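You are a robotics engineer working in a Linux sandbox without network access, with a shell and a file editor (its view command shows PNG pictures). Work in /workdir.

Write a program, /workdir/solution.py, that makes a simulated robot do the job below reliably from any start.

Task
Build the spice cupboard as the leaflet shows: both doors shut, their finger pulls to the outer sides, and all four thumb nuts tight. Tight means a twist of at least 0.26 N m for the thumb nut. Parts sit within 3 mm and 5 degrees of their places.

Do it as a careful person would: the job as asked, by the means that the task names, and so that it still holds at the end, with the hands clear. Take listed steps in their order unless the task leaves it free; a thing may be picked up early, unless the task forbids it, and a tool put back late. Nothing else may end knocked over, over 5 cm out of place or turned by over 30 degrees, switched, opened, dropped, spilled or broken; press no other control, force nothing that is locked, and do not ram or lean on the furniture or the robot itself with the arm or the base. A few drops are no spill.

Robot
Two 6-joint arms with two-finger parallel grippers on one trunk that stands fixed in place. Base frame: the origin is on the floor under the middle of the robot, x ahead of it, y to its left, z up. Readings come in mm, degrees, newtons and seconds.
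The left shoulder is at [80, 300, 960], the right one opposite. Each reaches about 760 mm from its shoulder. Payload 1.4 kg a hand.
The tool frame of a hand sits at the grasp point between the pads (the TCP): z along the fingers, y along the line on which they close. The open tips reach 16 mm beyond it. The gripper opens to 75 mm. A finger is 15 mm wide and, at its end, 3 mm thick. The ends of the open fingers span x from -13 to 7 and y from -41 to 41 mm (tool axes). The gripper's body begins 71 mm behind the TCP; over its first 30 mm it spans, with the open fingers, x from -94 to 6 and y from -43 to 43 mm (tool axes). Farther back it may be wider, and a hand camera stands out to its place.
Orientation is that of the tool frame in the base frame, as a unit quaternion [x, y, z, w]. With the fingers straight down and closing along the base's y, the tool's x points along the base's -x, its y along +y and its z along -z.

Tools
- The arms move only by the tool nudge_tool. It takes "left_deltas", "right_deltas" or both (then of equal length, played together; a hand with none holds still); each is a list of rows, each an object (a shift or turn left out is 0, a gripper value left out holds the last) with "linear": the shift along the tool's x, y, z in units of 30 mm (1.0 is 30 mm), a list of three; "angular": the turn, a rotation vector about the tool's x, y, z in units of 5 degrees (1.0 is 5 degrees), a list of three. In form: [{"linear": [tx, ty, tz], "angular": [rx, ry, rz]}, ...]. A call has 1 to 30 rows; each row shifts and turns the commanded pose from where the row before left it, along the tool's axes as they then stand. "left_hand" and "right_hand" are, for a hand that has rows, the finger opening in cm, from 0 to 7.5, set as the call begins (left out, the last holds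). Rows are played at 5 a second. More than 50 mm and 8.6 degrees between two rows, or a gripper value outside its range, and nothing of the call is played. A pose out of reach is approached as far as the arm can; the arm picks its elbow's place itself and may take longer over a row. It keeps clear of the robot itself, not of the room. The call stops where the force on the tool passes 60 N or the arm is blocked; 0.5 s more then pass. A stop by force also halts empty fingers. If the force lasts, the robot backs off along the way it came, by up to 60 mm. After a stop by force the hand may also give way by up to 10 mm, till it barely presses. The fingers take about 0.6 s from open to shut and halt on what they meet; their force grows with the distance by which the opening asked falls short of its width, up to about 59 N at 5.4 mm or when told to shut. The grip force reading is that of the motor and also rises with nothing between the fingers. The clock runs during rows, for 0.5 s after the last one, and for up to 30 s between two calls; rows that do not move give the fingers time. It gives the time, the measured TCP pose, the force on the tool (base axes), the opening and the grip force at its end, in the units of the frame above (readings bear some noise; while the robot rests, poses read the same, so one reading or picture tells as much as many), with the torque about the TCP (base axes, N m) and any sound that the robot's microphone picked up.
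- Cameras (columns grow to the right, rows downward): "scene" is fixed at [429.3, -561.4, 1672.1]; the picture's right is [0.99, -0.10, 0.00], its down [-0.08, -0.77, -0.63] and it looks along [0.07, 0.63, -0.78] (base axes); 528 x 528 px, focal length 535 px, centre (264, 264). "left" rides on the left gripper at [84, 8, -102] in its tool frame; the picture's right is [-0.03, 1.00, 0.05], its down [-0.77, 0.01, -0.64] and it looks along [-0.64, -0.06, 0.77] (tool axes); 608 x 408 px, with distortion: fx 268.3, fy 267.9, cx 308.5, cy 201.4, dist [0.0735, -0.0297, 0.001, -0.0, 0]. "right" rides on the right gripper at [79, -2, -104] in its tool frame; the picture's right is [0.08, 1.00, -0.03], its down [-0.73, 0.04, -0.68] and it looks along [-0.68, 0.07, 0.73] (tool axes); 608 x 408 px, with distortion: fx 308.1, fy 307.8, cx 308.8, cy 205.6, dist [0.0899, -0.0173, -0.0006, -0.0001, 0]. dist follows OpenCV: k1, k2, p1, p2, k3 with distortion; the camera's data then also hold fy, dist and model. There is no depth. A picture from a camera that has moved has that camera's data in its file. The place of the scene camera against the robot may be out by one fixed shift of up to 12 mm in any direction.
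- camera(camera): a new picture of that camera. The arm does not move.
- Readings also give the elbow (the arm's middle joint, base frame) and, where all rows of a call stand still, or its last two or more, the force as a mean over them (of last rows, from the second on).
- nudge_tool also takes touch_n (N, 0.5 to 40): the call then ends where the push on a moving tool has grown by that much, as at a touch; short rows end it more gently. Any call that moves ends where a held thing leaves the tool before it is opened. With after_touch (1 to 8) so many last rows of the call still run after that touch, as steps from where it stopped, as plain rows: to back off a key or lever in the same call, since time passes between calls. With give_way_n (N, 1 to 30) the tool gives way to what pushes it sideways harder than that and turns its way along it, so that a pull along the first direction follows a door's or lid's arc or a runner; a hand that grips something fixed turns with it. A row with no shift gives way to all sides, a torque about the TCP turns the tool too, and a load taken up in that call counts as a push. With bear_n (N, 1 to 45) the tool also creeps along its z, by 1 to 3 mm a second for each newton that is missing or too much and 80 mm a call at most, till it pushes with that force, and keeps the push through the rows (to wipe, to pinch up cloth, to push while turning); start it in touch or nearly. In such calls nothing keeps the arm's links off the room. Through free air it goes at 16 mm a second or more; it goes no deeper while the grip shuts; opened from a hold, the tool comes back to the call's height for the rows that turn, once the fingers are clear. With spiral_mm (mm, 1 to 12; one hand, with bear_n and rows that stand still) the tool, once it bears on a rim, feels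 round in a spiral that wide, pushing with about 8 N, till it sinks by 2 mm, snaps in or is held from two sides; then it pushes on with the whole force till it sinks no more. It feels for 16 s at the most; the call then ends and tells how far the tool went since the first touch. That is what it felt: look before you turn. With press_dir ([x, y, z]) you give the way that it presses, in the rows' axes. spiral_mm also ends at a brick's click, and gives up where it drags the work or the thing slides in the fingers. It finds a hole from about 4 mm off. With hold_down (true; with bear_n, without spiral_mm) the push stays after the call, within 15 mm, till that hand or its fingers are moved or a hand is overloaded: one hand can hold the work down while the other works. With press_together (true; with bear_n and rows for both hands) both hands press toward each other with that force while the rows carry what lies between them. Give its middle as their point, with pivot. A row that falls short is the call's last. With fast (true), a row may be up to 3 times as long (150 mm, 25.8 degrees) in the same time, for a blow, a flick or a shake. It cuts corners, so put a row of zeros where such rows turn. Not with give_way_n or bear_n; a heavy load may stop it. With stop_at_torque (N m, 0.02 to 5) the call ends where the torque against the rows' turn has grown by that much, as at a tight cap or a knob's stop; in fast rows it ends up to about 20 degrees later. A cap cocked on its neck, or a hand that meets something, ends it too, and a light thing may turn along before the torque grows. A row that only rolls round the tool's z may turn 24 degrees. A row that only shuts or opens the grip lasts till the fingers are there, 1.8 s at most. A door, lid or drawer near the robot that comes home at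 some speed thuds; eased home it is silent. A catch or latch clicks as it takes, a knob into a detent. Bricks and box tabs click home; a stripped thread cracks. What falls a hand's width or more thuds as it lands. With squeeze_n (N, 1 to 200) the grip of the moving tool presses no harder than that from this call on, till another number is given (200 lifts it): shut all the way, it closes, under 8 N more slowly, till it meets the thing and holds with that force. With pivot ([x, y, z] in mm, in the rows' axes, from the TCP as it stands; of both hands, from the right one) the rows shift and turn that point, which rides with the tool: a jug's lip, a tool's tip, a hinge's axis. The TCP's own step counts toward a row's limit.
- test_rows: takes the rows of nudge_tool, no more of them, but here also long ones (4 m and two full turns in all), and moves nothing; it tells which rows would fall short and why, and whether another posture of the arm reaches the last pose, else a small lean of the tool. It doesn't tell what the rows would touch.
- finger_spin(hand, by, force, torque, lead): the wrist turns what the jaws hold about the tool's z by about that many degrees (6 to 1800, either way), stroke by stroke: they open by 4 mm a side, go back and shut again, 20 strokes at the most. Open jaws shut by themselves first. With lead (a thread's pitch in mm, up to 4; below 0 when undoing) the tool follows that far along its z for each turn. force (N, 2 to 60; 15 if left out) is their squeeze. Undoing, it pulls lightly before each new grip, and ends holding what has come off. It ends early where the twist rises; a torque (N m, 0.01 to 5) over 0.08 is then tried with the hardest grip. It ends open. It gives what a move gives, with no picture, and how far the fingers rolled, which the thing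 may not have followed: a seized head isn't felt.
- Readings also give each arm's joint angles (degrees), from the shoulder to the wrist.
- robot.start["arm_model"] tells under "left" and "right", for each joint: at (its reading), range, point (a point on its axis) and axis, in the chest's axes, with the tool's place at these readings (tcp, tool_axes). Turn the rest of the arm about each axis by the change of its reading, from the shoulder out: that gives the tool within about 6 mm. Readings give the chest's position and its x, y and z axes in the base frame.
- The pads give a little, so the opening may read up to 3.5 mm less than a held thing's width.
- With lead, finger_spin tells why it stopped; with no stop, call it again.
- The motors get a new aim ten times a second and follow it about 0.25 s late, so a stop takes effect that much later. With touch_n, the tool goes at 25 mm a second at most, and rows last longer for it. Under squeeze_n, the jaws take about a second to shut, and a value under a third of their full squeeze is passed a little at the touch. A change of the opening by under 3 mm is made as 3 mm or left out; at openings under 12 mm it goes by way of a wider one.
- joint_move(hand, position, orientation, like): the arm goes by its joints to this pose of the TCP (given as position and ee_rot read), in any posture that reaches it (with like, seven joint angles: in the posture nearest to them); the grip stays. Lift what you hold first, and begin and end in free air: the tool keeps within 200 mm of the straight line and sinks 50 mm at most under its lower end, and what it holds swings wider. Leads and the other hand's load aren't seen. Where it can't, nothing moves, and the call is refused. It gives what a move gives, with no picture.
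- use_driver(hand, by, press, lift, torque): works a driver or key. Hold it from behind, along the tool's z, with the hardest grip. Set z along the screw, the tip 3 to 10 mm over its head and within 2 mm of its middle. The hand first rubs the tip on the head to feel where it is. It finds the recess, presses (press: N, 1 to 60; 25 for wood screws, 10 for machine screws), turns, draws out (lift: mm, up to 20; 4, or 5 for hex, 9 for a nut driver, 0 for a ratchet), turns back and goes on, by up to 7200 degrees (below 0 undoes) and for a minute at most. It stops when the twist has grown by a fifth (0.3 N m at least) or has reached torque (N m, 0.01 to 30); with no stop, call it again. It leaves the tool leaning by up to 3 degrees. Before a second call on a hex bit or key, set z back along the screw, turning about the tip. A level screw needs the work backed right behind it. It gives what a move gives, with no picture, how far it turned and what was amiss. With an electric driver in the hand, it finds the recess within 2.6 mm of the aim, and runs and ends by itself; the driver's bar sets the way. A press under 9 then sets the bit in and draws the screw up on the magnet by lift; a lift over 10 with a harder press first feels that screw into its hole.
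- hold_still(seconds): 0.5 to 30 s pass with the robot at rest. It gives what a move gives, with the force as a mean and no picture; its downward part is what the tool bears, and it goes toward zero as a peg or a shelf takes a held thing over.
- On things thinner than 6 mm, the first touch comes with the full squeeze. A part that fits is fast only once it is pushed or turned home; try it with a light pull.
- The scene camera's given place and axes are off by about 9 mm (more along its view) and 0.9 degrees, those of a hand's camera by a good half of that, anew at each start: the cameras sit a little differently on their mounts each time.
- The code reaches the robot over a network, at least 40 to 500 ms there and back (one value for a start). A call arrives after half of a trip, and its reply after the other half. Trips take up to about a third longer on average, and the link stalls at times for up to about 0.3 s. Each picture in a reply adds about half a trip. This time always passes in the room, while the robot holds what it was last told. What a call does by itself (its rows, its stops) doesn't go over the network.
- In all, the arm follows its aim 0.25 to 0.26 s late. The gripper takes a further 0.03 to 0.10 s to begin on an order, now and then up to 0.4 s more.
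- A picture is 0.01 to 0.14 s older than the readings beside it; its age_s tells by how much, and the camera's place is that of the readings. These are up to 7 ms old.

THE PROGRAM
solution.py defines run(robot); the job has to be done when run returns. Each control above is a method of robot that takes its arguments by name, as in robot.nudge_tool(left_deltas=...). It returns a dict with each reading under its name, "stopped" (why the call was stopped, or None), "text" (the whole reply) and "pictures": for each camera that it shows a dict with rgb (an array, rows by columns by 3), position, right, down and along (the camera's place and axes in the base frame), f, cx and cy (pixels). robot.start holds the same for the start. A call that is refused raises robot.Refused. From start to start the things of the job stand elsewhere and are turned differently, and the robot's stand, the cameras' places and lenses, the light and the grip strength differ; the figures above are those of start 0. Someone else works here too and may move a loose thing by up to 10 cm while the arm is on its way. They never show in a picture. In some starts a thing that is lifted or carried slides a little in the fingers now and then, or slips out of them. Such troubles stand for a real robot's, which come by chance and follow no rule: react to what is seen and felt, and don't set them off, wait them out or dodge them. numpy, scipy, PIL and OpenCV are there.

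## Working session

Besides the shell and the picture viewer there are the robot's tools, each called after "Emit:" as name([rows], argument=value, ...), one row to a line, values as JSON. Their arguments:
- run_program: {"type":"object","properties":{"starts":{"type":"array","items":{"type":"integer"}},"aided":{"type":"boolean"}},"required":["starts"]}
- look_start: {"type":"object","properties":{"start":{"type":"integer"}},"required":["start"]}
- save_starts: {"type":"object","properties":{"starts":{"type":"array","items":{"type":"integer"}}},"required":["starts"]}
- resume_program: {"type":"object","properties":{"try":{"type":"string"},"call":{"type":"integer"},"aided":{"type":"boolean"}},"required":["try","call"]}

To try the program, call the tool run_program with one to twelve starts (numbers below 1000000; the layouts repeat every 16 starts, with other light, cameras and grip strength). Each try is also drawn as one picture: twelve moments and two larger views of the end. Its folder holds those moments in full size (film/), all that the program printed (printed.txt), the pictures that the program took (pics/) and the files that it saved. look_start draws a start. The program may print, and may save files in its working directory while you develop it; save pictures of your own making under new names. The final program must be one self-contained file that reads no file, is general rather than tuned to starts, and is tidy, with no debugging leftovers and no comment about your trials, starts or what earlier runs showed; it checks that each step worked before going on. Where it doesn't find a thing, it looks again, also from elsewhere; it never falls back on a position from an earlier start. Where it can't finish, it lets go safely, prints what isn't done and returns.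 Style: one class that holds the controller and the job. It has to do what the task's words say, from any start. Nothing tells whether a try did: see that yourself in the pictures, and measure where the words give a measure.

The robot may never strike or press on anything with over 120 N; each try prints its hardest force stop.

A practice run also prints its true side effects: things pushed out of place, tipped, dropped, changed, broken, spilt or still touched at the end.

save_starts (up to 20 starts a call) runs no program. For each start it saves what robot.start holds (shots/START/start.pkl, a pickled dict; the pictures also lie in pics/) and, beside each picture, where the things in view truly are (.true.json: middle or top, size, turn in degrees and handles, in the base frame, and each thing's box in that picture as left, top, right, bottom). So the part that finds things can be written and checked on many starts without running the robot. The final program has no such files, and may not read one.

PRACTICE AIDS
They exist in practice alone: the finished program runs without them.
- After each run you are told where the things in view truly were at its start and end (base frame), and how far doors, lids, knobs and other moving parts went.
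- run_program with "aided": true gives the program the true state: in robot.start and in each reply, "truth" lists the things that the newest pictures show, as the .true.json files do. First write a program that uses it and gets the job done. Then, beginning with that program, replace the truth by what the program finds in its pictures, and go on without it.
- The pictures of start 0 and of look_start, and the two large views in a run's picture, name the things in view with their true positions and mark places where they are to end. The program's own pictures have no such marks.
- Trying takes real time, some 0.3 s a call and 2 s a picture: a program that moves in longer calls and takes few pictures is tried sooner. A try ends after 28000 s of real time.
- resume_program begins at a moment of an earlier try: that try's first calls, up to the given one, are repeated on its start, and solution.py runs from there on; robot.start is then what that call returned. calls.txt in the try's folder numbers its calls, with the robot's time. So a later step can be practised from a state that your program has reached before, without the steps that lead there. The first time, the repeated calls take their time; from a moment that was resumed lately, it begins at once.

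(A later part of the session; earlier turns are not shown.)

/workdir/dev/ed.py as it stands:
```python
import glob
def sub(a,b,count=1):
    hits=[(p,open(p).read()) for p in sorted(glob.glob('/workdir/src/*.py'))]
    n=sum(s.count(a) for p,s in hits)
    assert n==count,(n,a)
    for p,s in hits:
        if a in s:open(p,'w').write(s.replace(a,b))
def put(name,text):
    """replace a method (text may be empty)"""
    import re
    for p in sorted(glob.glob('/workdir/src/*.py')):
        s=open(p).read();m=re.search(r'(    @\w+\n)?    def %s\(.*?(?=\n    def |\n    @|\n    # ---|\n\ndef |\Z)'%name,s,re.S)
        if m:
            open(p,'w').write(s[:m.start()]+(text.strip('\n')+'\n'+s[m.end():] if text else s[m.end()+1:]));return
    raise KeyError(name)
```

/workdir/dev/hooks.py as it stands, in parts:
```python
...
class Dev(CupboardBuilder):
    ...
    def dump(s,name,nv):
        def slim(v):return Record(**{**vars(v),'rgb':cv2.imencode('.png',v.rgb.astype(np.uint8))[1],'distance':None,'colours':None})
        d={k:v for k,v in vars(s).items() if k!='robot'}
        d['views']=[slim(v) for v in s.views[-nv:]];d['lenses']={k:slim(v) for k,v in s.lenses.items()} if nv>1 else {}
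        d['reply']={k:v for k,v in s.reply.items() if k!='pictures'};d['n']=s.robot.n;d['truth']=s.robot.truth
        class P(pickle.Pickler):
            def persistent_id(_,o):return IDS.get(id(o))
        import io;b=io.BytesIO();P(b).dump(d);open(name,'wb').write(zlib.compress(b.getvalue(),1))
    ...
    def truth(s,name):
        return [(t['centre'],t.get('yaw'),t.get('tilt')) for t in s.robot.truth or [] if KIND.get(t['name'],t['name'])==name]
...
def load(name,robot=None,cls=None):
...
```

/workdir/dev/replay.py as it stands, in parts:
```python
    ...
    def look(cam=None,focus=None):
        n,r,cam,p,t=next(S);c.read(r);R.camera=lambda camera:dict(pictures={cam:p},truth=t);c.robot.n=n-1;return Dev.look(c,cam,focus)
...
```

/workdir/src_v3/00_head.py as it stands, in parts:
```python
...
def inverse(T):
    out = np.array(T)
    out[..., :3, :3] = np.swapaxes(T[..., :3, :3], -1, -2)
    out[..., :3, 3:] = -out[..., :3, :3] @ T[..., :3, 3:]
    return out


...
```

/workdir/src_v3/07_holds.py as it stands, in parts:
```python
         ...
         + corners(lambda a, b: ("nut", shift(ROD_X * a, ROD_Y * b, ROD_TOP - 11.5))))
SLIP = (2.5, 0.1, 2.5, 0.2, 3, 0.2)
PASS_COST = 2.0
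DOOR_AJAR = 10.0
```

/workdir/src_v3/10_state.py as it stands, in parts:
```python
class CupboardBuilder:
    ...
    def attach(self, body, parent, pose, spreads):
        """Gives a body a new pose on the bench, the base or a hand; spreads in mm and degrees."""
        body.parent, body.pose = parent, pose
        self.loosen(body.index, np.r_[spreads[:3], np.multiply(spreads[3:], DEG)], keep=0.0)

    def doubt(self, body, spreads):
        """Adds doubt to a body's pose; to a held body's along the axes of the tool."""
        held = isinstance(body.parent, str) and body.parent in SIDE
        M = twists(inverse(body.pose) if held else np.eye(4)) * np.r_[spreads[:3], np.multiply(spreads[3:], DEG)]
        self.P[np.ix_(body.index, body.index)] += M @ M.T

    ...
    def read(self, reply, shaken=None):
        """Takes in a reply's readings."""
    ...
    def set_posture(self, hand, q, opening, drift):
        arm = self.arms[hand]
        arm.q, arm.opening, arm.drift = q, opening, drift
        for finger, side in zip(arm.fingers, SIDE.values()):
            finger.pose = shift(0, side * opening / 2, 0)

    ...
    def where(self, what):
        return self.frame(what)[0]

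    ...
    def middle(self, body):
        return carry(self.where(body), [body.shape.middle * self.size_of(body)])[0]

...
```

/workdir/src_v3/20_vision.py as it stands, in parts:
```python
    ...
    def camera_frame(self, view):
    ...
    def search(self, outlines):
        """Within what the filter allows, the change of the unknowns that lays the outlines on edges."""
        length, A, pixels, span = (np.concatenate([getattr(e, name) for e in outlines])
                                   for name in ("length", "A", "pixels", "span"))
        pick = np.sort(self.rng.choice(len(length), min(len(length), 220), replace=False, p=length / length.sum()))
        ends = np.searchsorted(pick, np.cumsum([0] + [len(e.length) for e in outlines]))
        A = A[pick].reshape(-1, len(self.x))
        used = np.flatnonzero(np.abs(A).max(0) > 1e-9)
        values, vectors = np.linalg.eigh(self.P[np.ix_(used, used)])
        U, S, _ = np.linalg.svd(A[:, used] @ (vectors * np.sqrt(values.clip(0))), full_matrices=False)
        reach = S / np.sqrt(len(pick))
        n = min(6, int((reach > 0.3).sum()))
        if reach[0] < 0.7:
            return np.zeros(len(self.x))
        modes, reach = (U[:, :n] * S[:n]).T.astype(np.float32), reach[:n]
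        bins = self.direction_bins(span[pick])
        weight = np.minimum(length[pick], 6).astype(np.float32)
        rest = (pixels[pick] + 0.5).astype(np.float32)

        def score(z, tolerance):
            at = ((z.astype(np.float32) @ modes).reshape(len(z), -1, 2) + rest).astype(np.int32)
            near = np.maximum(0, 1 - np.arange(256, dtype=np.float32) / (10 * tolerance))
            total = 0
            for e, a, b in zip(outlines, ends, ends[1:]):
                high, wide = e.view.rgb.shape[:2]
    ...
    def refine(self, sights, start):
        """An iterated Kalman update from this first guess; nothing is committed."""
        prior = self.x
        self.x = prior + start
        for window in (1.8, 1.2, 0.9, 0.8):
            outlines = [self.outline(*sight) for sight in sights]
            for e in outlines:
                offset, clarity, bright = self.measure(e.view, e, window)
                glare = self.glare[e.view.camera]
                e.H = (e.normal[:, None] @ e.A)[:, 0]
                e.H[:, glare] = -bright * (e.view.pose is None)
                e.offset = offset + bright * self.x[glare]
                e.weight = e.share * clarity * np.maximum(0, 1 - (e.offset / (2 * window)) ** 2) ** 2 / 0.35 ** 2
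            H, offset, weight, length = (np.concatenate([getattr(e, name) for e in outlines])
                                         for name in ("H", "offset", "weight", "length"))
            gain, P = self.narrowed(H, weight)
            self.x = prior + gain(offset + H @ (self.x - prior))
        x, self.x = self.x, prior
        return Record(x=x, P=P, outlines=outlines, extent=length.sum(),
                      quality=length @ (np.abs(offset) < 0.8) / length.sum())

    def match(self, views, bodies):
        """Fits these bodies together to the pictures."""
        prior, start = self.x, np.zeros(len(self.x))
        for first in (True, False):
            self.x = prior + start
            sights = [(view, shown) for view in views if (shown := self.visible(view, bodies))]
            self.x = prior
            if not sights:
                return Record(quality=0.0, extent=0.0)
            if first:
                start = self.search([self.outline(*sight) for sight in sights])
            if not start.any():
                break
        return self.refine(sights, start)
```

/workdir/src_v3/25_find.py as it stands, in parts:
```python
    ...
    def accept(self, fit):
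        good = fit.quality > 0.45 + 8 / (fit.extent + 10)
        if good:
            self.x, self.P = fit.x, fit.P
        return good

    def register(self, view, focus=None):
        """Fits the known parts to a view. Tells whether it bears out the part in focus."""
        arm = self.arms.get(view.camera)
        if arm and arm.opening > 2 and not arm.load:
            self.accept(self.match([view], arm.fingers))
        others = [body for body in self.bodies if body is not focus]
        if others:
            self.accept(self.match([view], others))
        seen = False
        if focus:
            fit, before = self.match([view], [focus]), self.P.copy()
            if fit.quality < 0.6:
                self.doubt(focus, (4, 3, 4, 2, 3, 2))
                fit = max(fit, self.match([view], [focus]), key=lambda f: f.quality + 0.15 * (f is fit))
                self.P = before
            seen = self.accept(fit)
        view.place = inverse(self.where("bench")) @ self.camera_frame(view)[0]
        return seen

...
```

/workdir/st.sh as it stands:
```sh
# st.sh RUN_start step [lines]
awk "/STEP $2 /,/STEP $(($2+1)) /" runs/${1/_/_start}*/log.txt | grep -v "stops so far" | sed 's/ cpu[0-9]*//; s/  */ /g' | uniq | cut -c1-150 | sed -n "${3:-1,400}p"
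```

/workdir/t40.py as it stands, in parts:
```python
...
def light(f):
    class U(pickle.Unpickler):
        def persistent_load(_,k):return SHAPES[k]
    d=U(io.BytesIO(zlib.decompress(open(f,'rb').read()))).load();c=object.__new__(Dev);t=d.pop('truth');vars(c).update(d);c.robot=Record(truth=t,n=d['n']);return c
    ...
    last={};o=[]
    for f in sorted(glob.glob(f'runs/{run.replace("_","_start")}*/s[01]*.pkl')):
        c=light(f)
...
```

```bash
cd /workdir && python sm.py 018 | cut -c1-900
```

```text
018_start65 | 0pos@39 l e6 m0.4 | 1pos@72 r e6 m0.5 | 2pos@109 r e2 e4 m1.4 | 3pos@169 r e8 m0.3 | 4lon@199 l > > e8 m0.6 | 5sho@265 l > > e5 m1.4 | 6sho@330 l e7 m1.0 | 7tra@363 l+6 e2 e6 m7.0 | 8she@414 l+12 e6 m1.0 | 9lon@452 l > e-6 e-2 e-2 e-2 e-3 e-3 e6 minf T[-2,0,-76] | 10sho@621 l > e9 m0.6 | 11sho@666 l e6 m1.6 | 12doo@698 l > > e7 m4.7 | 13doo@765 l e6 m1.3 | 14top@805 r+30 e10 m1.3 | 15rai@851 l-18 > e2 e7 m2.0 | 16nut@923 l e6 m3.2 !1051:stopped !1060:stopped | 17nut@1092 r e9 m3.1 !1204:stopped !1221:stopped !1230:stopped T? | 18nut@1255 r e12 m0.3 !1352:stopped T[105,-5,-2] | 19nut@1373 r e2 e7 m0.5 !1467:stopped T? END [1493 3812s cpu194]
018_start69 | 0pos@39 l e8 m0.8 | 1pos@71 l e6 m2.3 T[0,-1,4] | 2pos@114 l e9 m0.5 | 3pos@151 r e6 m0.7 | 4lon@186 l e8 m1.2 | 5sho@220 l > e7 m62.8 | 6sho@270 l e12 m63.7 T[2,-61,-26] | 7tra@317 l > > e10 m6.3 T[0,-1,7] | 8she@386 l+6 e7 m1.8 | 9lon@420 l e6 m5.1 | 10sho@461 l > e12 m1.9 | 11sho@513 l > > e9 m0.9 | 12doo@570 l e-1 e-2 e-1 e-0 e-1 e-1 e0 e-1 {712 door does not go in} e-0 e-0 e-1 e-1 e-0 e1 e7 m7.8 T[-90,-22,-82] | 13doo@829 l e2 e1 e2 e2 e2 e1 e1 e1 {972 door does not go in} e2 e1 e1 e2 e10 m1.1 | 14top@1046 l-12 e8 m1.1 T[0,-1,-4] | 15rai@1083 l e10 m2.2 | 16nut@1120 l e6 m3.8 !1231:stopped T?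 | 17nut@1253 r e7 m4.3 !1400:stopped !1426:stopped T? | 18nut@1450 l e2 e2 e10 m1.6 !1568:stopped !1573:stopped !1579:stopped T? | 19nut@1599 r e10 m1.6 T? END [1724 4777s cpu208]
018_start75 | 0pos@39 l e7 m0.4 | 1pos@75 l e5 m0.6 | 2pos@112 l e10 m0.6 | 3pos@148 r e6 m0.2 | 4lon@190 l > e5 m0.9 | 5sho@249 l e10 m1.9 | 6sho@284 l !305:stopped e-1 e-2 e-11 e-6 e-11 e5 m48.7 T[25,98,-53] | 7tra@410 l-6 e9 m10.3 | 8she@448 l-6 e9 m1.4 | 9lon@483 l > > e8 m2.9 | 10sho@546 l e10 m0.8 | 11sho@581 l e8 m0.9 | 12doo@612 l e8 m13.4 T[4,7,-1] | 13doo@651 l e1 e1 e5 m24.3 T[-71,-22,-77] | 14top@722 r e7 m2.0 | 15rai@768 l-30 e8 m2.5 | 16nut@813 l e2 e2 e8 m2.9 T? | 17nut@985 r e8 m3.6 !1179:stopped T? | 18nut@1225 l e8 m0.3 T? | 19nut@1337 r e8 m1.1 !1400:stopped !1462:stopped T? END [1477 3817s cpu171]
018_start76 | 0pos@39 l e7 m0.5 | 1pos@76 l e7 m0.6 | 2pos@118 l e2 e8 m0.8 | 3pos@166 r e6 m0.5 | 4lon@212 l e7 m1.5 | 5sho@252 l > e7 m0.7 | 6sho@299 l > e5 m1.0 | 7tra@350 l e6 m4.0 | 8she@390 l e8 m0.9 | 9lon@423 l e9 m1.4 | 10sho@461 l > e4 m0.7 | 11sho@511 l > > e9 m0.7 | 12doo@569 l > > e8 m1.4 | 13doo@637 l e8 m4.5 | 14top@669 l-12 e8 m2.4 | 15rai@712 l e12 m2.0 | 16nut@756 l e7 m4.0 !856:stopped !862:stopped !868:stopped !948:stopped 
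   RuntimeError: a nut does not get tight END [1056 2722s cpu141]
018_start77 | 0pos@39 l e7 m1.0 | 1pos@68 r e10 m0.5 | 2pos@98 l e8 m0.5 | 3pos@137 r e9 m0.6 | 4lon@169 l e7 m0.9 | 5sho@204 l > e8 m0.7 | 6sho@247 l > e7 m0.8 | 7tra@296 l e3 e2 e-0 e8 m1.1 | 8she@377 r-6 e7 m1.0 | 9lon@408 l e8 m0.5 | 10sho@443 l > e-0 e9 m0.5 | 11sho@503 l > e5 m0.8 | 12doo@549 l > > e6 m2.1 | 13doo@618 l e5 m3.0 | 14top@656 r e9 m1.5 | 15rai@700 l+6 e8 m2.1 | 16nut@743 l e8 m3.2 !867:stopped !872:stopped 
   RuntimeError: a nut does not get tight END [1072 2493s cpu140]
018_start78 | 0pos@39 l e7 m1.7 | 1pos@81 l e10 m0.3 | 2pos@119 l e9 m0.3 | 3pos@152 l e9 m0.5 | 4lon@195 l e11 m1.0 | 5sho@233 l e5 m0.6 | 6sho@272 l e8 m2.4 | 7tra@308 l e2 e2 e2 e7 m1.6 | 8she@396 l {408 shelf did not come between fingers} l-6 {426 shelf did not come between fingers} !441:stopped !442:stopped {481 no shelf was found} {527 no shelf was found} 
   RuntimeError: no shelf was found END [527 1150s cpu103]
```

```bash
cd /workdir && bash st.sh 018_69 7 | tail -42; echo; bash st.sh 018_69 1 | tail -16; echo; bash st.sh 018_75 7 | tail -22
```

```text
[340 823s] gripped 16.0 16.761732339962617 [-0.55 -0. -0.12 0. 0. 0. ]
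[343 827s] look right track 0.71/4074 0.67/746
[343 827s] WAY right inf 0.0 0.0 2.614707762776346
[345 828s] look right track 0.71/3939 0.73/742
[345 828s] PASS 70 2.614707762776346
[347 834s] look left track 0.95/204 0.77/1900 0.86/2038
[349 842s] settle [-8.4 17.6 36.1] [-1.5 -2.1 0. ] -> 0.23
[350 842s] look left track 0.95/204 0.80/2094 0.81/2008
[351 846s] settle [-6.9 12.7 29.1] -> 0.38
[352 846s] look left track 0.96/204 0.82/2259 0.83/1956
[352 846s] settle -> 0.95
[353 848s] gripped 16.0 16.761732339962617 [-0.66 -0. 0.71 0. -0. -0. ]
[356 852s] look left track 0.83/2252 0.79/1796
[356 852s] WAY left 1.57287597728925 -12.0 0.0 4.875406150143039
[358 854s] look left track 0.75/3647 0.77/1798
[360 862s] settle [-3. -3.3 42.4] [-0.4 1.6 -2.2] -> 0.57
[362 864s] look right track 0.89/190 0.64/4869 0.65/1444
[362 864s] watch [0.48 0.5 0.35] [0.25 0.28 0.15] moved [-0.89 2.4 1.27] [-0.35 2.43 -1.74]
[362 864s] CHECKPOINT over
[364 868s] look right track 0.81/190 0.70/4092 0.60/1096
[364 868s] watch [0.25 0.28 0.15] [0.43 1.02 0.69] moved [ 0.19 1.26 -4.07] [ 1.96 1.25 -2.3 ]
[365 872s] settle [-0.5 4. 1.5] -> 1.49
[366 872s] look left track 0.67/4381 0.67/1650
[367 872s] look right track 0.88/190 0.73/4038 0.58/1082
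[368 876s] settle [-0.3 1.1 -1.4] -> 0.39
[368 876s] REPORT hover track [ -0.06 -0.02 141.23 0.01 -12.03 0.1 ] F [-1.1, -0.9, 0.1] open 16.0
[369 881s] DEPTH 3.3942220593483796
[371 894s] DEPTH 8.482588043705249
[372 894s] look left track 0.64/4397 0.74/1652
[373 894s] look right track 0.94/190 0.67/4036 0.52/1008
[373 894s] REPORT ENTRY 0 9.7 track [ 2.11 -2.67 127.16 0.07 -12.66 -1.34] F [-0.7, 0.3, 0.6] open 16.0
[375 903s] HEIGHT 1.9319714492838784 0.0
[377 916s] HEIGHT 2.9429571009861775 0.0
[379 929s] HEIGHT 1.9375835704673818 0.0
[381 942s] REPORT down track [ 2.54 -2.27 3.18 -0.08 -12.79 -0.35] F [-2.7, 0.7, 7.8] open 16.0
[385 947s] look right track 0.95/190 0.73/3670 0.70/430
[386 947s] look left track 0.71/201 0.62/5118 0.72/972
[386 947s] REPORT SEAT True track [ 0.3 -0.09 5.01 -0.63 0.12 0.04] F [-0.3, 1.1, -0.6] open 24.0
[386 947s] MISFIT track 6.264761491664811
[386 947s] TRUTH track (array([ 0.09, -1.33, 6.91]), -76.0, 4)
[386 947s] CHECKPOINT done
[386 947s] STEP 8 shelf

[101 229s] look right post 0.93/191 0.74/950 0.72/431
[101 229s] REPORT ENTRY 0 6.1 post [ 5.91 -3.77 160.54 -1.44 -2.02 -4.81] F [2.5, -1.2, 0.1] open 23.2
[103 240s] HEIGHT 8.563297066562313 0.0
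[105 253s] HEIGHT 0.4241356927769857 0.0
[105 253s] REPORT down post [ 9.08 -4.86 0.42 -0.88 -2.4 -1.1 ] F [-0.7, 1.7, 0.2] open 23.2
[109 258s] look right post 0.95/191 0.59/707 0.90/714
[110 258s] look left post 1.00/206 0.76/3201 0.82/1518
[112 262s] look left post 1.00/193 0.77/2001 0.77/1170
[112 262s] watch [0.49 1.13 0.52] [1.45 0.22 0.14] moved [7.15 5.72 7.39]
[114 267s] look right post 0.64/191 0.74/4092 0.76/1060
[114 267s] watch [1.45 0.22 0.14] [0.13 0.15 0.08] moved [-6.7 3.64 1.02]
[114 267s] REPORT SEAT True post [-0.09 -0.1 2.3 0.17 0.88 10.89] F [0.1, -0.1, 0.1] open 6.4
[114 267s] MISFIT post 2.3082302399718495
[114 267s] TRUTH post (array([ 0.04, -0.58, 3.58]), 118.0, 1)
[114 267s] CHECKPOINT done
[114 267s] STEP 2 post

[431 1138s] settle [-0.5 0.7 9.7] -> 1.17
[432 1138s] look left track 0.85/2815 0.66/2558
[433 1138s] look right track 0.89/216 0.84/4401 0.69/733
[434 1141s] settle [ 0.1 -0.2 1.7] -> 0.72
[434 1141s] REPORT hover track [ -0.15 -0.58 138.14 0.07 -0.23 0.01] F [1.0, -0.3, 0.3] open 15.9
[435 1146s] DEPTH 9.870020183177928
[436 1146s] look left track 0.86/2809 0.66/2519
[437 1146s] look right track 0.85/216 0.82/4340 0.73/633
[437 1146s] REPORT ENTRY 0 8.7 track [ 0.04 1.59 122.52 1.5 -0.7 -0.21] F [1.6, -0.3, -0.7] open 15.9
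[439 1154s] HEIGHT 11.73329489787011 12.61375935935071
[439 1154s] REPORT down track [-0.34 0.15 11.1 0.32 -0.29 -0.32] F [0.7, 0.9, -1.2] open 15.9
[443 1159s] look right track 0.89/216 0.84/3999 0.69/370
[444 1159s] look left track 0.88/216 0.87/3185 0.77/1373
[446 1164s] look left track 0.96/206 0.70/6297 0.65/1029
[446 1164s] watch [0.28 0.35 2.18] [3.54 1.22 2.02] moved [ 2.46 -0.16 1.73] [-1.01 -0.12 1.9 ]
[448 1170s] look right track 0.95/216 0.63/7128 0.49/2064
[448 1170s] watch [3.54 1.22 2.02] [0.44 0.44 0.17] moved [-0.84 -0.56 0.97] [ 0.5 -0.59 -0.65]
[448 1170s] REPORT SEAT True track [ 0.71 -1.9 -9.09 -0.43 -1.35 -0.77] F [-0.4, 0.5, 0.6] open 5.9
[448 1170s] MISFIT track 10.331069981179569
[448 1170s] TRUTH track (array([-0.95, -0.62, -0.33]), 97.0, 0)
[448 1170s] CHECKPOINT done
[448 1170s] STEP 8 shelf
```

```bash
cd /workdir && cat dev/replay.py sv.py; bash st.sh 018_69 1 | head -30
```

```text
from hooks import *
import json,io
def raw(f):
    class U(pickle.Unpickler):
        def persistent_load(_,k):return k
    return U(io.BytesIO(zlib.decompress(open(f,'rb').read()))).load()
def pic(f):return dict(json.load(open(f[:-3]+'json')),rgb=cv2.imread(f)[...,::-1])
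def shots(run):
    for f in sorted(glob.glob(f'/workdir/runs/{run}/s*.pkl')):
        d=raw(f);v=d['views'][-1];G=v.given;yield d['n'],d['reply'],v.camera,dict(rgb=cv2.imdecode(v.rgb,1),f=v.focal[0],fy=v.focal[1],cx=v.centre[0]+.5,cy=v.centre[1]+.5,dist=v.lens,position=G[:3,3],right=G[:3,0],down=G[:3,1],along=G[:3,2]),d['truth']
def resurvey(run,quiet=True):
    S=shots(run);st=dict(raw(f'/workdir/runs/{run}/s0001.pkl')['reply'],pictures={h:pic(f'/workdir/runs/{run}/pics/000_{h}.png') for h in SIDE})
    R=Record(start=st,Refused=KeyError);c=Dev(Link(R));c.dump=lambda *a:0
    if quiet:c.say=lambda *a:0
    def look(cam=None,focus=None):
        n,r,cam,p,t=next(S);c.read(r);R.camera=lambda camera:dict(pictures={cam:p},truth=t);c.robot.n=n-1;return Dev.look(c,cam,focus)
    c.look=look;c.travel=c.park=lambda *a:0;c.look_over=lambda h,*a,**k:look();c.survey();return c
def plain(c):
    for k in('look','travel','park','look_over','say','dump'):vars(c).pop(k,None)
    return c
"""sv.py RUN id[:x:y:w] ... : overlays of snapshots"""
import sys;sys.path.insert(0,'dev')
from hooks import *
ims=[];run=None;raw=False
for a in sys.argv[1:]:
    if a=='raw':raw=not raw;continue
    if '_' in a:run=a.replace('_','_start') if 'start' not in a else a;continue
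    n,*crop=map(int,a.split(':'));c=load(glob.glob(f'runs/{run}*/s{n:04d}.pkl')[0]);v=c.views[-1]
    im=np.ascontiguousarray(draw(c,v,[] if raw else c.bodies+c.racks+(c.arms[v.camera].fingers if v.camera in SIDE else []),z=480/crop[2] if crop else 1,crop=crop,gamma=.8))
    cv2.putText(im,f'{run} {n} {v.camera}',(4,14),0,.45,(255,255,0));ims.append(im)
save(ims,nc=3 if len(ims)!=4 else 2)
[71 156s] STEP 1 post
[71 156s] PLAN post left 0.8738382125740325 17 0.0
[74 167s] look left post 0.94/208 0.78/961 0.92/1056
[77 178s] settle [-9.2 32.9 21.1] [-3.2 -1.3 -2.9] [-0.2 1. -2.5] -> 1.47
[78 178s] look left post 1.00/208 0.76/1183 0.94/1033
[79 182s] settle [-10. 25.9 14. ] -> 1.19
[80 182s] look left post 0.89/208 0.75/1402 0.87/1242
[81 186s] settle [0.1 0.5 1.5] -> 0.87
[82 188s] gripped 23.2 24.23764421688061 [ 0.27 0. -0.67 0. 0. -0. ]
[84 189s] look left post 0.77/1061 0.90/1072
[84 189s] WAY left 0.0004251804711217224 0.0 0.0 3.0360816913802617
[86 193s] look left post 0.83/837 0.90/1065
[87 197s] settle [-1.6 -1.9 20.4] -> 0.53
[89 203s] look right post 0.92/191 0.74/7259 0.72/1110
[89 203s] watch [0.53 1.38 0.36] [0.26 0.33 0.13] moved [-0.12 3.09 0.56]
[89 203s] CHECKPOINT over
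[91 207s] look right post 0.96/191 0.75/994 0.95/348
[91 207s] watch [0.26 0.33 0.13] [2.72 0.47 0.45] moved [ 6.41 -1.4 -2.41]
[92 211s] settle [5.9 2.9 3.2] -> 1.15
[93 211s] look left post 0.82/926 0.92/1222
[94 211s] look right post 0.91/191 0.69/992 0.78/388
[98 225s] settle [-0.1 -2.2 -1.7] [-1.5 -0.2 -2.3] [ 0. -1.7 0.5] [ 1.2 0.8 -2.3] -> 1.15
[98 225s] REPORT hover post [ 0.62 -0.63 171.35 -0.14 -0.19 -0.11] F [0.3, -0.3, -0.2] open 23.2
[99 229s] DEPTH 6.998989662152638
[100 229s] look left post 0.81/998 0.74/1701
[101 229s] look right post 0.93/191 0.74/950 0.72/431
[101 229s] REPORT ENTRY 0 6.1 post [ 5.91 -3.77 160.54 -1.44 -2.02 -4.81] F [2.5, -1.2, 0.1] open 23.2
[103 240s] HEIGHT 8.563297066562313 0.0
[105 253s] HEIGHT 0.4241356927769857 0.0
[105 253s] REPORT down post [ 9.08 -4.86 0.42 -0.88 -2.4 -1.1 ] F [-0.7, 1.7, 0.2] open 23.2
```

```bash
cd /workdir && cat > e1.py <<'E'
import sys;sys.path.insert(0,'dev')
from ed import *
sub('''            H, offset, weight, length = (np.concatenate([getattr(e, name) for e in outlines])
                                         for name in ("H", "offset", "weight", "length"))''','''            H, offset, weight, length, share = (np.concatenate([getattr(e, name) for e in outlines])
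                                                for name in ("H", "offset", "weight", "length", "share"))''')
sub('''        return Record(x=x, P=P, outlines=outlines, extent=length.sum(),
                      quality=length @ (np.abs(offset) < 0.8) / length.sum())''','''        met = np.abs(offset) < 0.8
        return Record(x=x, P=P, outlines=outlines, extent=length.sum(), quality=length @ met / length.sum(), support=share @ (met - 0.4))''')
sub('''return Record(quality=0.0, extent=0.0)''','''return Record(quality=0.0, extent=0.0, support=0.0)''')
sub('''        length, A, pixels, span = (np.concatenate([getattr(e, name) for e in outlines])
                                   for name in ("length", "A", "pixels", "span"))
        pick = np.sort(self.rng.choice(len(length), min(len(length), 220), replace=False, p=length / length.sum()))''','''        share, A, pixels, span = (np.concatenate([getattr(e, name) for e in outlines])
                                  for name in ("share", "A", "pixels", "span"))
        pick = np.sort(self.rng.choice(len(share), min(len(share), 220), replace=False, p=share / share.sum()))''')
sub('''        weight = np.minimum(length[pick], 6).astype(np.float32)''','''        weight = np.maximum(share[pick], share.sum() / 220 * (len(share) > 220)).astype(np.float32)''')
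put('register','''
    def follow(self, view, part):
        """Fits one part to a view, doubting its pose only as far as the view calls for."""
        views = [view] + [Record(**{**vars(self.lenses[hand]), "arms": view.arms})
                          for hand, arm in self.arms.items() if arm.load is part and hand != view.camera]
        before, fits = self.P, []
        for spreads, price in DOUBTS["held" if self.holder(part) else "placed" if part.placed else "loose"]:
            self.P = before.copy()
            self.doubt(part, spreads)
            fits.append(self.match(views, [part]))
            fits[-1].support -= price
            if fits[-1].quality > 0.85:
                break
        self.P = before
        self.ladder = fits
        return max(fits, key=lambda fit: fit.support)

    def holder(self, part):
        return next((hand for hand, arm in self.arms.items() if arm.load is part), None)

    def register(self, view, focus=None):
        """Fits the known parts to a view. Tells whether it bears out the part in focus; None if too little of it shows."""
        arm = self.arms.get(view.camera)
        if arm and arm.opening > 2 and not arm.load:
            self.accept(self.match([view], arm.fingers))
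        others = [body for body in self.bodies if body is not focus]
        if others:
            self.accept(self.match([view], others))
        seen = None
        if focus:
            fit = self.follow(view, focus)
            seen = self.accept(fit) or (False if fit.extent > 100 else None)
        view.place = inverse(self.where("bench")) @ self.camera_frame(view)[0]
        return seen
''')
sub('''SLIP = (2.5, 0.1, 2.5, 0.2, 3, 0.2)
''','''SLIP = (2.5, 0.1, 2.5, 0.2, 3, 0.2)
# How far a part may have moved unnoticed (mm and degrees), and how much better a picture must then fit.
DOUBTS = {"held": [((0, 0, 0, 0, 0, 0), 0), ((0.8, 0.5, 0.8, 0.5, 1, 0.5), 1.5), ((4, 0.5, 4, 0.5, 4, 0.5), 4), ((9, 1.5, 9, 1.5, 8, 1.5), 7)],
          "placed": [((0, 0, 0, 0, 0, 0), 0), ((0.7, 0.7, 3, 1, 1, 4), 3), ((2, 2, 15, 3, 3, 8), 8)],
          "loose": [((0, 0, 0, 0, 0, 0), 0), ((4, 4, 2, 2, 2, 3), 3)]}
''')
E
python e1.py
cat > t47.py <<'E'
"""replay of held episodes with the present matcher"""
import sys;sys.path.insert(0,'dev')
from replay import *
from t40 import light
V='-v' in sys.argv
def err(c,s,part):
    m=c.middle(part);t=sorted(s.truth(part.kind),key=lambda t:np.linalg.norm(t[0]-m))[:1]
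    if not t or np.linalg.norm(t[0][0]-m)>40:return None
    return m-t[0][0]
def episodes(run):
    eps=[];last=None
    for f in sorted(glob.glob(f'runs/{run.replace("_","_start")}*/s[01]*.pkl')):
        s=light(f);key=next(((h,a.load.number) for h,a in s.arms.items() if a.load),None)
        if key and key!=last:eps.append([])
        if key:eps[-1].append(f)
        last=key
    return eps
for run in [a for a in sys.argv[1:] if '_' in a]:
    ef=f'v/eps{run}.pkl'
    if not os.path.exists(ef):pickle.dump(episodes(run),open(ef,'wb'))
    only=[int(a) for a in sys.argv[1:] if a.isdigit()];tot=[]
    for ep in pickle.load(open(ef,'rb')):
        if only and int(ep[0][-8:-4]) not in only:continue
        c=load(ep[0]);c.say=c.dump=lambda *a:0;hand=next(h for h in SIDE if c.arms[h].load);part=c.arms[hand].load
        if part.kind in('top','rail','track') and run<'019':continue
        c.attach(part,hand,part.pose,np.zeros(6));c.doubt(part,(1,.3,1,.7,1.5,.7));o=[];bad=False
        for f in ep[:12]:
            s=light(f);v=s.views[-1];G=v.given
            c.read(s.reply)
            for h in SIDE:c.set_posture(h,*v.arms[h])
            p=dict(rgb=cv2.imdecode(v.rgb,1),f=v.focal[0],fy=v.focal[1],cx=v.centre[0]+.5,cy=v.centre[1]+.5,dist=v.lens,position=G[:3,3],right=G[:3,0],down=G[:3,1],along=G[:3,2])
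            c.robot=Record(camera=lambda camera:dict(pictures={camera:p}),n=0)
            if v.camera==hand:c.doubt(part,np.multiply(SLIP,.08))
            g=c.look(v.camera,part);a,b=err(s,s,s.arms[hand].load),err(c,s,part)
            if a is None or b is None:continue
            a,b=np.linalg.norm(a),np.linalg.norm(b);tot.append((a,b));bad|=max(a,b)>3.5
            k=int(np.argmax([x.support for x in c.ladder]))
            o.append('%s%s%.0f>%.0f'%('o' if v.camera==hand else 'W','*'*k,a,b))
            if V:print(s.robot.n,o[-1],g,' | '.join('%.2f/%d %.1f'%(x.quality,x.extent,x.support) for x in c.ladder),c.x[part.index]/[1,1,1,DEG,DEG,DEG],err(c,s,part))
        if bad or '**' in ''.join(o):print(run,int(ep[0][-8:-4]),part.kind,*o,flush=True)
    tot=np.array(tot);print(run,len(tot),'mean',tot.mean(0),'>3.5',(tot>3.5).sum(0),flush=True)
E
time (python t47.py 018_65 018_69 018_78 > v/o1 2>&1 & python t47.py 018_75 018_76 018_77 > v/o2 2>&1; wait); cat v/o1 v/o2
```

```text
018_start65 [965 left 112.5 40.0: 9 0 5 4 6 8 8 5 7 9 4 8 12 5 6 6 5 13 11 0x 18 -1x 22 18 21 <1.9> 6/4:44 12/10:32 18/16:59 24/21:61 
018_start65 [1134 right 127.5 40.0: 3 9 1 10 7 8 4 9 6 4 5 -2 4 3 5 -3x 20 9 14 -2x 11 3x 10 <3.0> 6/4:25 12/10:45 18/16:24 24/21:43 
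018_start65 [1288 left 180.0 10.0: 10 8 5 7 9 7 11 6 6 -1 19 19 28 -3x <0.9> 6/3:32 12/9:35 18/14:48 24/19:57 
018_start65 [1415 right 187.5 10.0: 4 3 7 6 4 1 5 7 8 9 20 -2x 27 24 <1.0> 6/3:40 12/8:53 
018_start69 [1162 left 180.0 10.0: 10 7 11 2 4 5 9 7 5 6 3 6 8 3 15 0x 22 16 <2.0> 6/2:47 
018_start69 [1292 left 105.0 40.0: 5 9 10 8 9 8 9 4 7 5 1 3 3 7 7 0 8 2 7 5 3 8 0 -2x 30 33 22 31 14 0x 26 <1.4> 6/4:32 12/9:41 18/15:56 24/20:61 
018_start69 [1507 left 187.5 0.0: 6 7 6 8 5 6 6 9 1 5 7 8 3 1x -3x 2x <1.5> 6/3:42 12/9:54 18/14:52 
018_start69 [1636 left 180.0 10.0: 1 6 7 2 4 16 7 7 5 4 11 11 11 21 23 26 22 <0.6> 6/2:50 12/7:63 018_65 50 post o0>0 o*5>1 W7>1 W*1>1 o1>2 W1>1 o4>2 W5>2
018_65 122 post o1>1 o*7>2 W3>1 W3>1 o*3>1 W1>1 o6>1 W3>1 o3>1 W3>1 o7>1 W6>1
018_65 214 long plank o1>1 o*1>6 W*1>1 W1>1 W1>1
018_65 341 short plank o1>1 o7>7 W2>1 W1>1 o1>1 W1>1 o2>1 W2>1
018_65 463 long plank o6>4 o6>5 W7>4 W*7>6 W6>6
018_65 479 long plank o15>5 o11>5 W*1>1 W1>1 o*15>17 W1>17 o*33>35 W*33>35 o31>27 W*23>27 o*13>30 W6>30
018_65 632 short plank o1>1 o1>2 W*9>1 W6>1 W6>1
018_65 645 short plank o4>5 o*3>6 W*1>1 W1>1 o2>1 W1>1 o1>2 W2>2
018_65 707 door o1>1 o*3>5 W2>3 W1>3 W1>3
018_65 721 door o2>2 o4>2 W5>2 W3>1 W2>1
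018_65 153 mean [2.98 2.87] >3.5 [29 20]
018_69 84 post o2>2 o1>1 W1>0 W5>0 o2>0 W6>0 o3>1 W8>1
018_69 281 short plank o2>1 o0>0 W1>1 W1>1 o14>14 W*18>14 o1>9 W**4>11
018_69 471 short plank o1>1 o2>1 W3>1 W11>1 W*14>1
018_69 486 short plank o13>13 o14>15 W5>13 W**1>1 o2>1 W2>1 o4>0 W2>0
018_69 523 short plank o0>0 o4>2 W6>2 W6>2 W6>2
018_69 536 short plank o2>5 o4>2 W4>1 W4>1 W4>1
018_69 580 door o2>2 o4>3 W1>1 W1>1 o2>2 W2>2 o3>2 W2>2 o3>3 W3>3 o3>2 W2>2
018_69 839 door o3>3 o*9>2 W0>4 W0>4 o*3>4 W2>2 o4>3 W2>3 o0>1 W0>1 o*5>2 W1>2
018_69 132 mean [2.4  1.81] >3.5 [24 11]
018_78 96 post o*2>2 o*2>1 W*3>3 W2>2 o**1>2 W**1>1 o3>2 W3>2
018_78 243 short plank o4>2 o2>1 W1>1 W1>1 o1>1 W1>1 o0>1 W0>1
018_78 282 short plank o3>1 o4>1 W2>1 W0>1 o1>1 W1>1 o1>1 W0>1
018_78 56 mean [1.54 1.39] >3.5 [2 0]

018_start75 [883 left 142.5 19.9: 5 10 3 3 5 7 6 7 6 4 2 5 10 9 7 21 19 21 3 <1.3> 6/4:27 12/9:37 18/15:40 24/20:56 
018_start75 [1022 left 82.5 40.0: 12 9 9 9 12 7 6 10 8 7 4 13 9 8 10 5 7 8 4 7 7 9 13 -1 7 9 28 14 3 18 17 12 18 16 12 22 1x 27 18 20 16 33 24 19 <3.4> 6/3:37 12/8:45 18/14:55 
018_start75 [1257 left 187.5 29.9: 7 6 5 2 2 6 5 7 8 4 9 25 19 22 <1.8> 6/4:30 12/10:42 18/15:64 
018_start75 [1373 left 150.0 29.9: 1x 6x 6x 4x 7 4 8 7 7 5 5 6 5 1 5 26 7 15 4x <1.3> 6/4:31 12/9:52 
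018_start76 [795 left 180.0 10.0: 4 6 4 8 5 9 9 6 4 7 6 9 31 0x 2x -4x 28 <1.6> 6/2:38 12/8:56 18/14:62 24/19:66 30/24:94 36/30:103 42/35:93 48/40:104 18 25 <1.5> 6/1:67 12/5:107 18/10:128 24/16:128 30/21:138 36/27:131 42/38:46 48/43:51 23 1x <1.8> 6/0:85 12/4:119 18/9:140 24/15:146 30/24:90 36/29:91 42/34:102 48/44:38 30 26 <1.5> 6/0:83 12/6:85 18/10:125 24/15:144 30/21:136 36/27:126 42/34:109 48/41:98 26 26 <1.8> 6/0:93 12/5:97 18/12:100 24/16:137 30/21:136 36/27:144 42/33:117 48/40:117 
018_start77 [787 left 150.0 19.9: 4 0 7 8 5 8 4 3 5 4 10 8 2 7 18 18 -5x -2x <1.7> 6/3:30 12/9:38 18/15:43 24/20:63 30/26:70 36/32:47 42/39:34 48/46:25 15 15 19 <1.4> 6/2:55 12/9:45 18/15:23 24/21:42 30/25:55 36/32:65 42/38:42 48/45:34 16 19 13 <1.6> 6/2:56 12/9:51 18/15:28 24/21:26 30/26:53 36/32:56 42/38:52 48/45:30 17 19 23 <1.5> 6/2:52 12/8:32 18/15:34 24/22:26 30/26:50 36/31:68 42/38:63 48/45:45 12 18 13 <1.6> 6/2:56 12/8:52 18/14:50 24/21:30 30/27:41 36/31:75 42/38:66 48/44:54 018_75 294 short plank o1>1 o6>1 W2>2 W*2>1 o*15>15 W*15>15 o*20>12 W**20>12 o*20>13 W20>13 o21>16 W21>16
018_75 663 door o2>2 o3>2 W1>1 W2>1 o2>1 W2>1 o2>2 W4>1 o5>1 W2>1 o2>1 W6>1
018_75 127 mean [2.64 2.1 ] >3.5 [12  8]
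018_76 91 post o7>3 o4>3 W2>1 W2>1 o1>1 W1>1 o2>2 W1>1
018_76 222 long plank o1>2 o2>2 W2>2 W2>2 o3>3 W*3>4 o4>4 W4>4
018_76 262 short plank o3>3 o**8>10 W**2>2 W2>2 W2>2
018_76 471 short plank o5>2 o*8>5 W*1>1 W1>1 W1>1
018_76 521 short plank o3>3 o1>1 W1>1 W6>1 W*1>1
018_76 579 door o6>6 o4>4 W1>4 W3>4 W2>4
018_76 151 mean [1.66 1.57] >3.5 [10 10]
018_77 48 post o*1>1 o*2>3 W2>2 W2>2 o1>1 W1>1 o*8>3 W3>1
018_77 78 post o2>2 o*4>3 W*7>1 W2>1 o2>2 W2>2 o*3>2 W4>1
018_77 111 post o2>2 o*2>2 W1>1 W2>2 o1>1 W1>1 o**2>6 W2>5
018_77 454 short plank o5>1 o*2>1 W4>0 W4>0 W*1>1
018_77 513 short plank o3>3 o2>2 W6>1 W3>1 W*1>1
018_77 138 mean [1.66 1.39] >3.5 [8 2]
real	1m27.558s
user	2m48.053s
sys	0m3.296s
```

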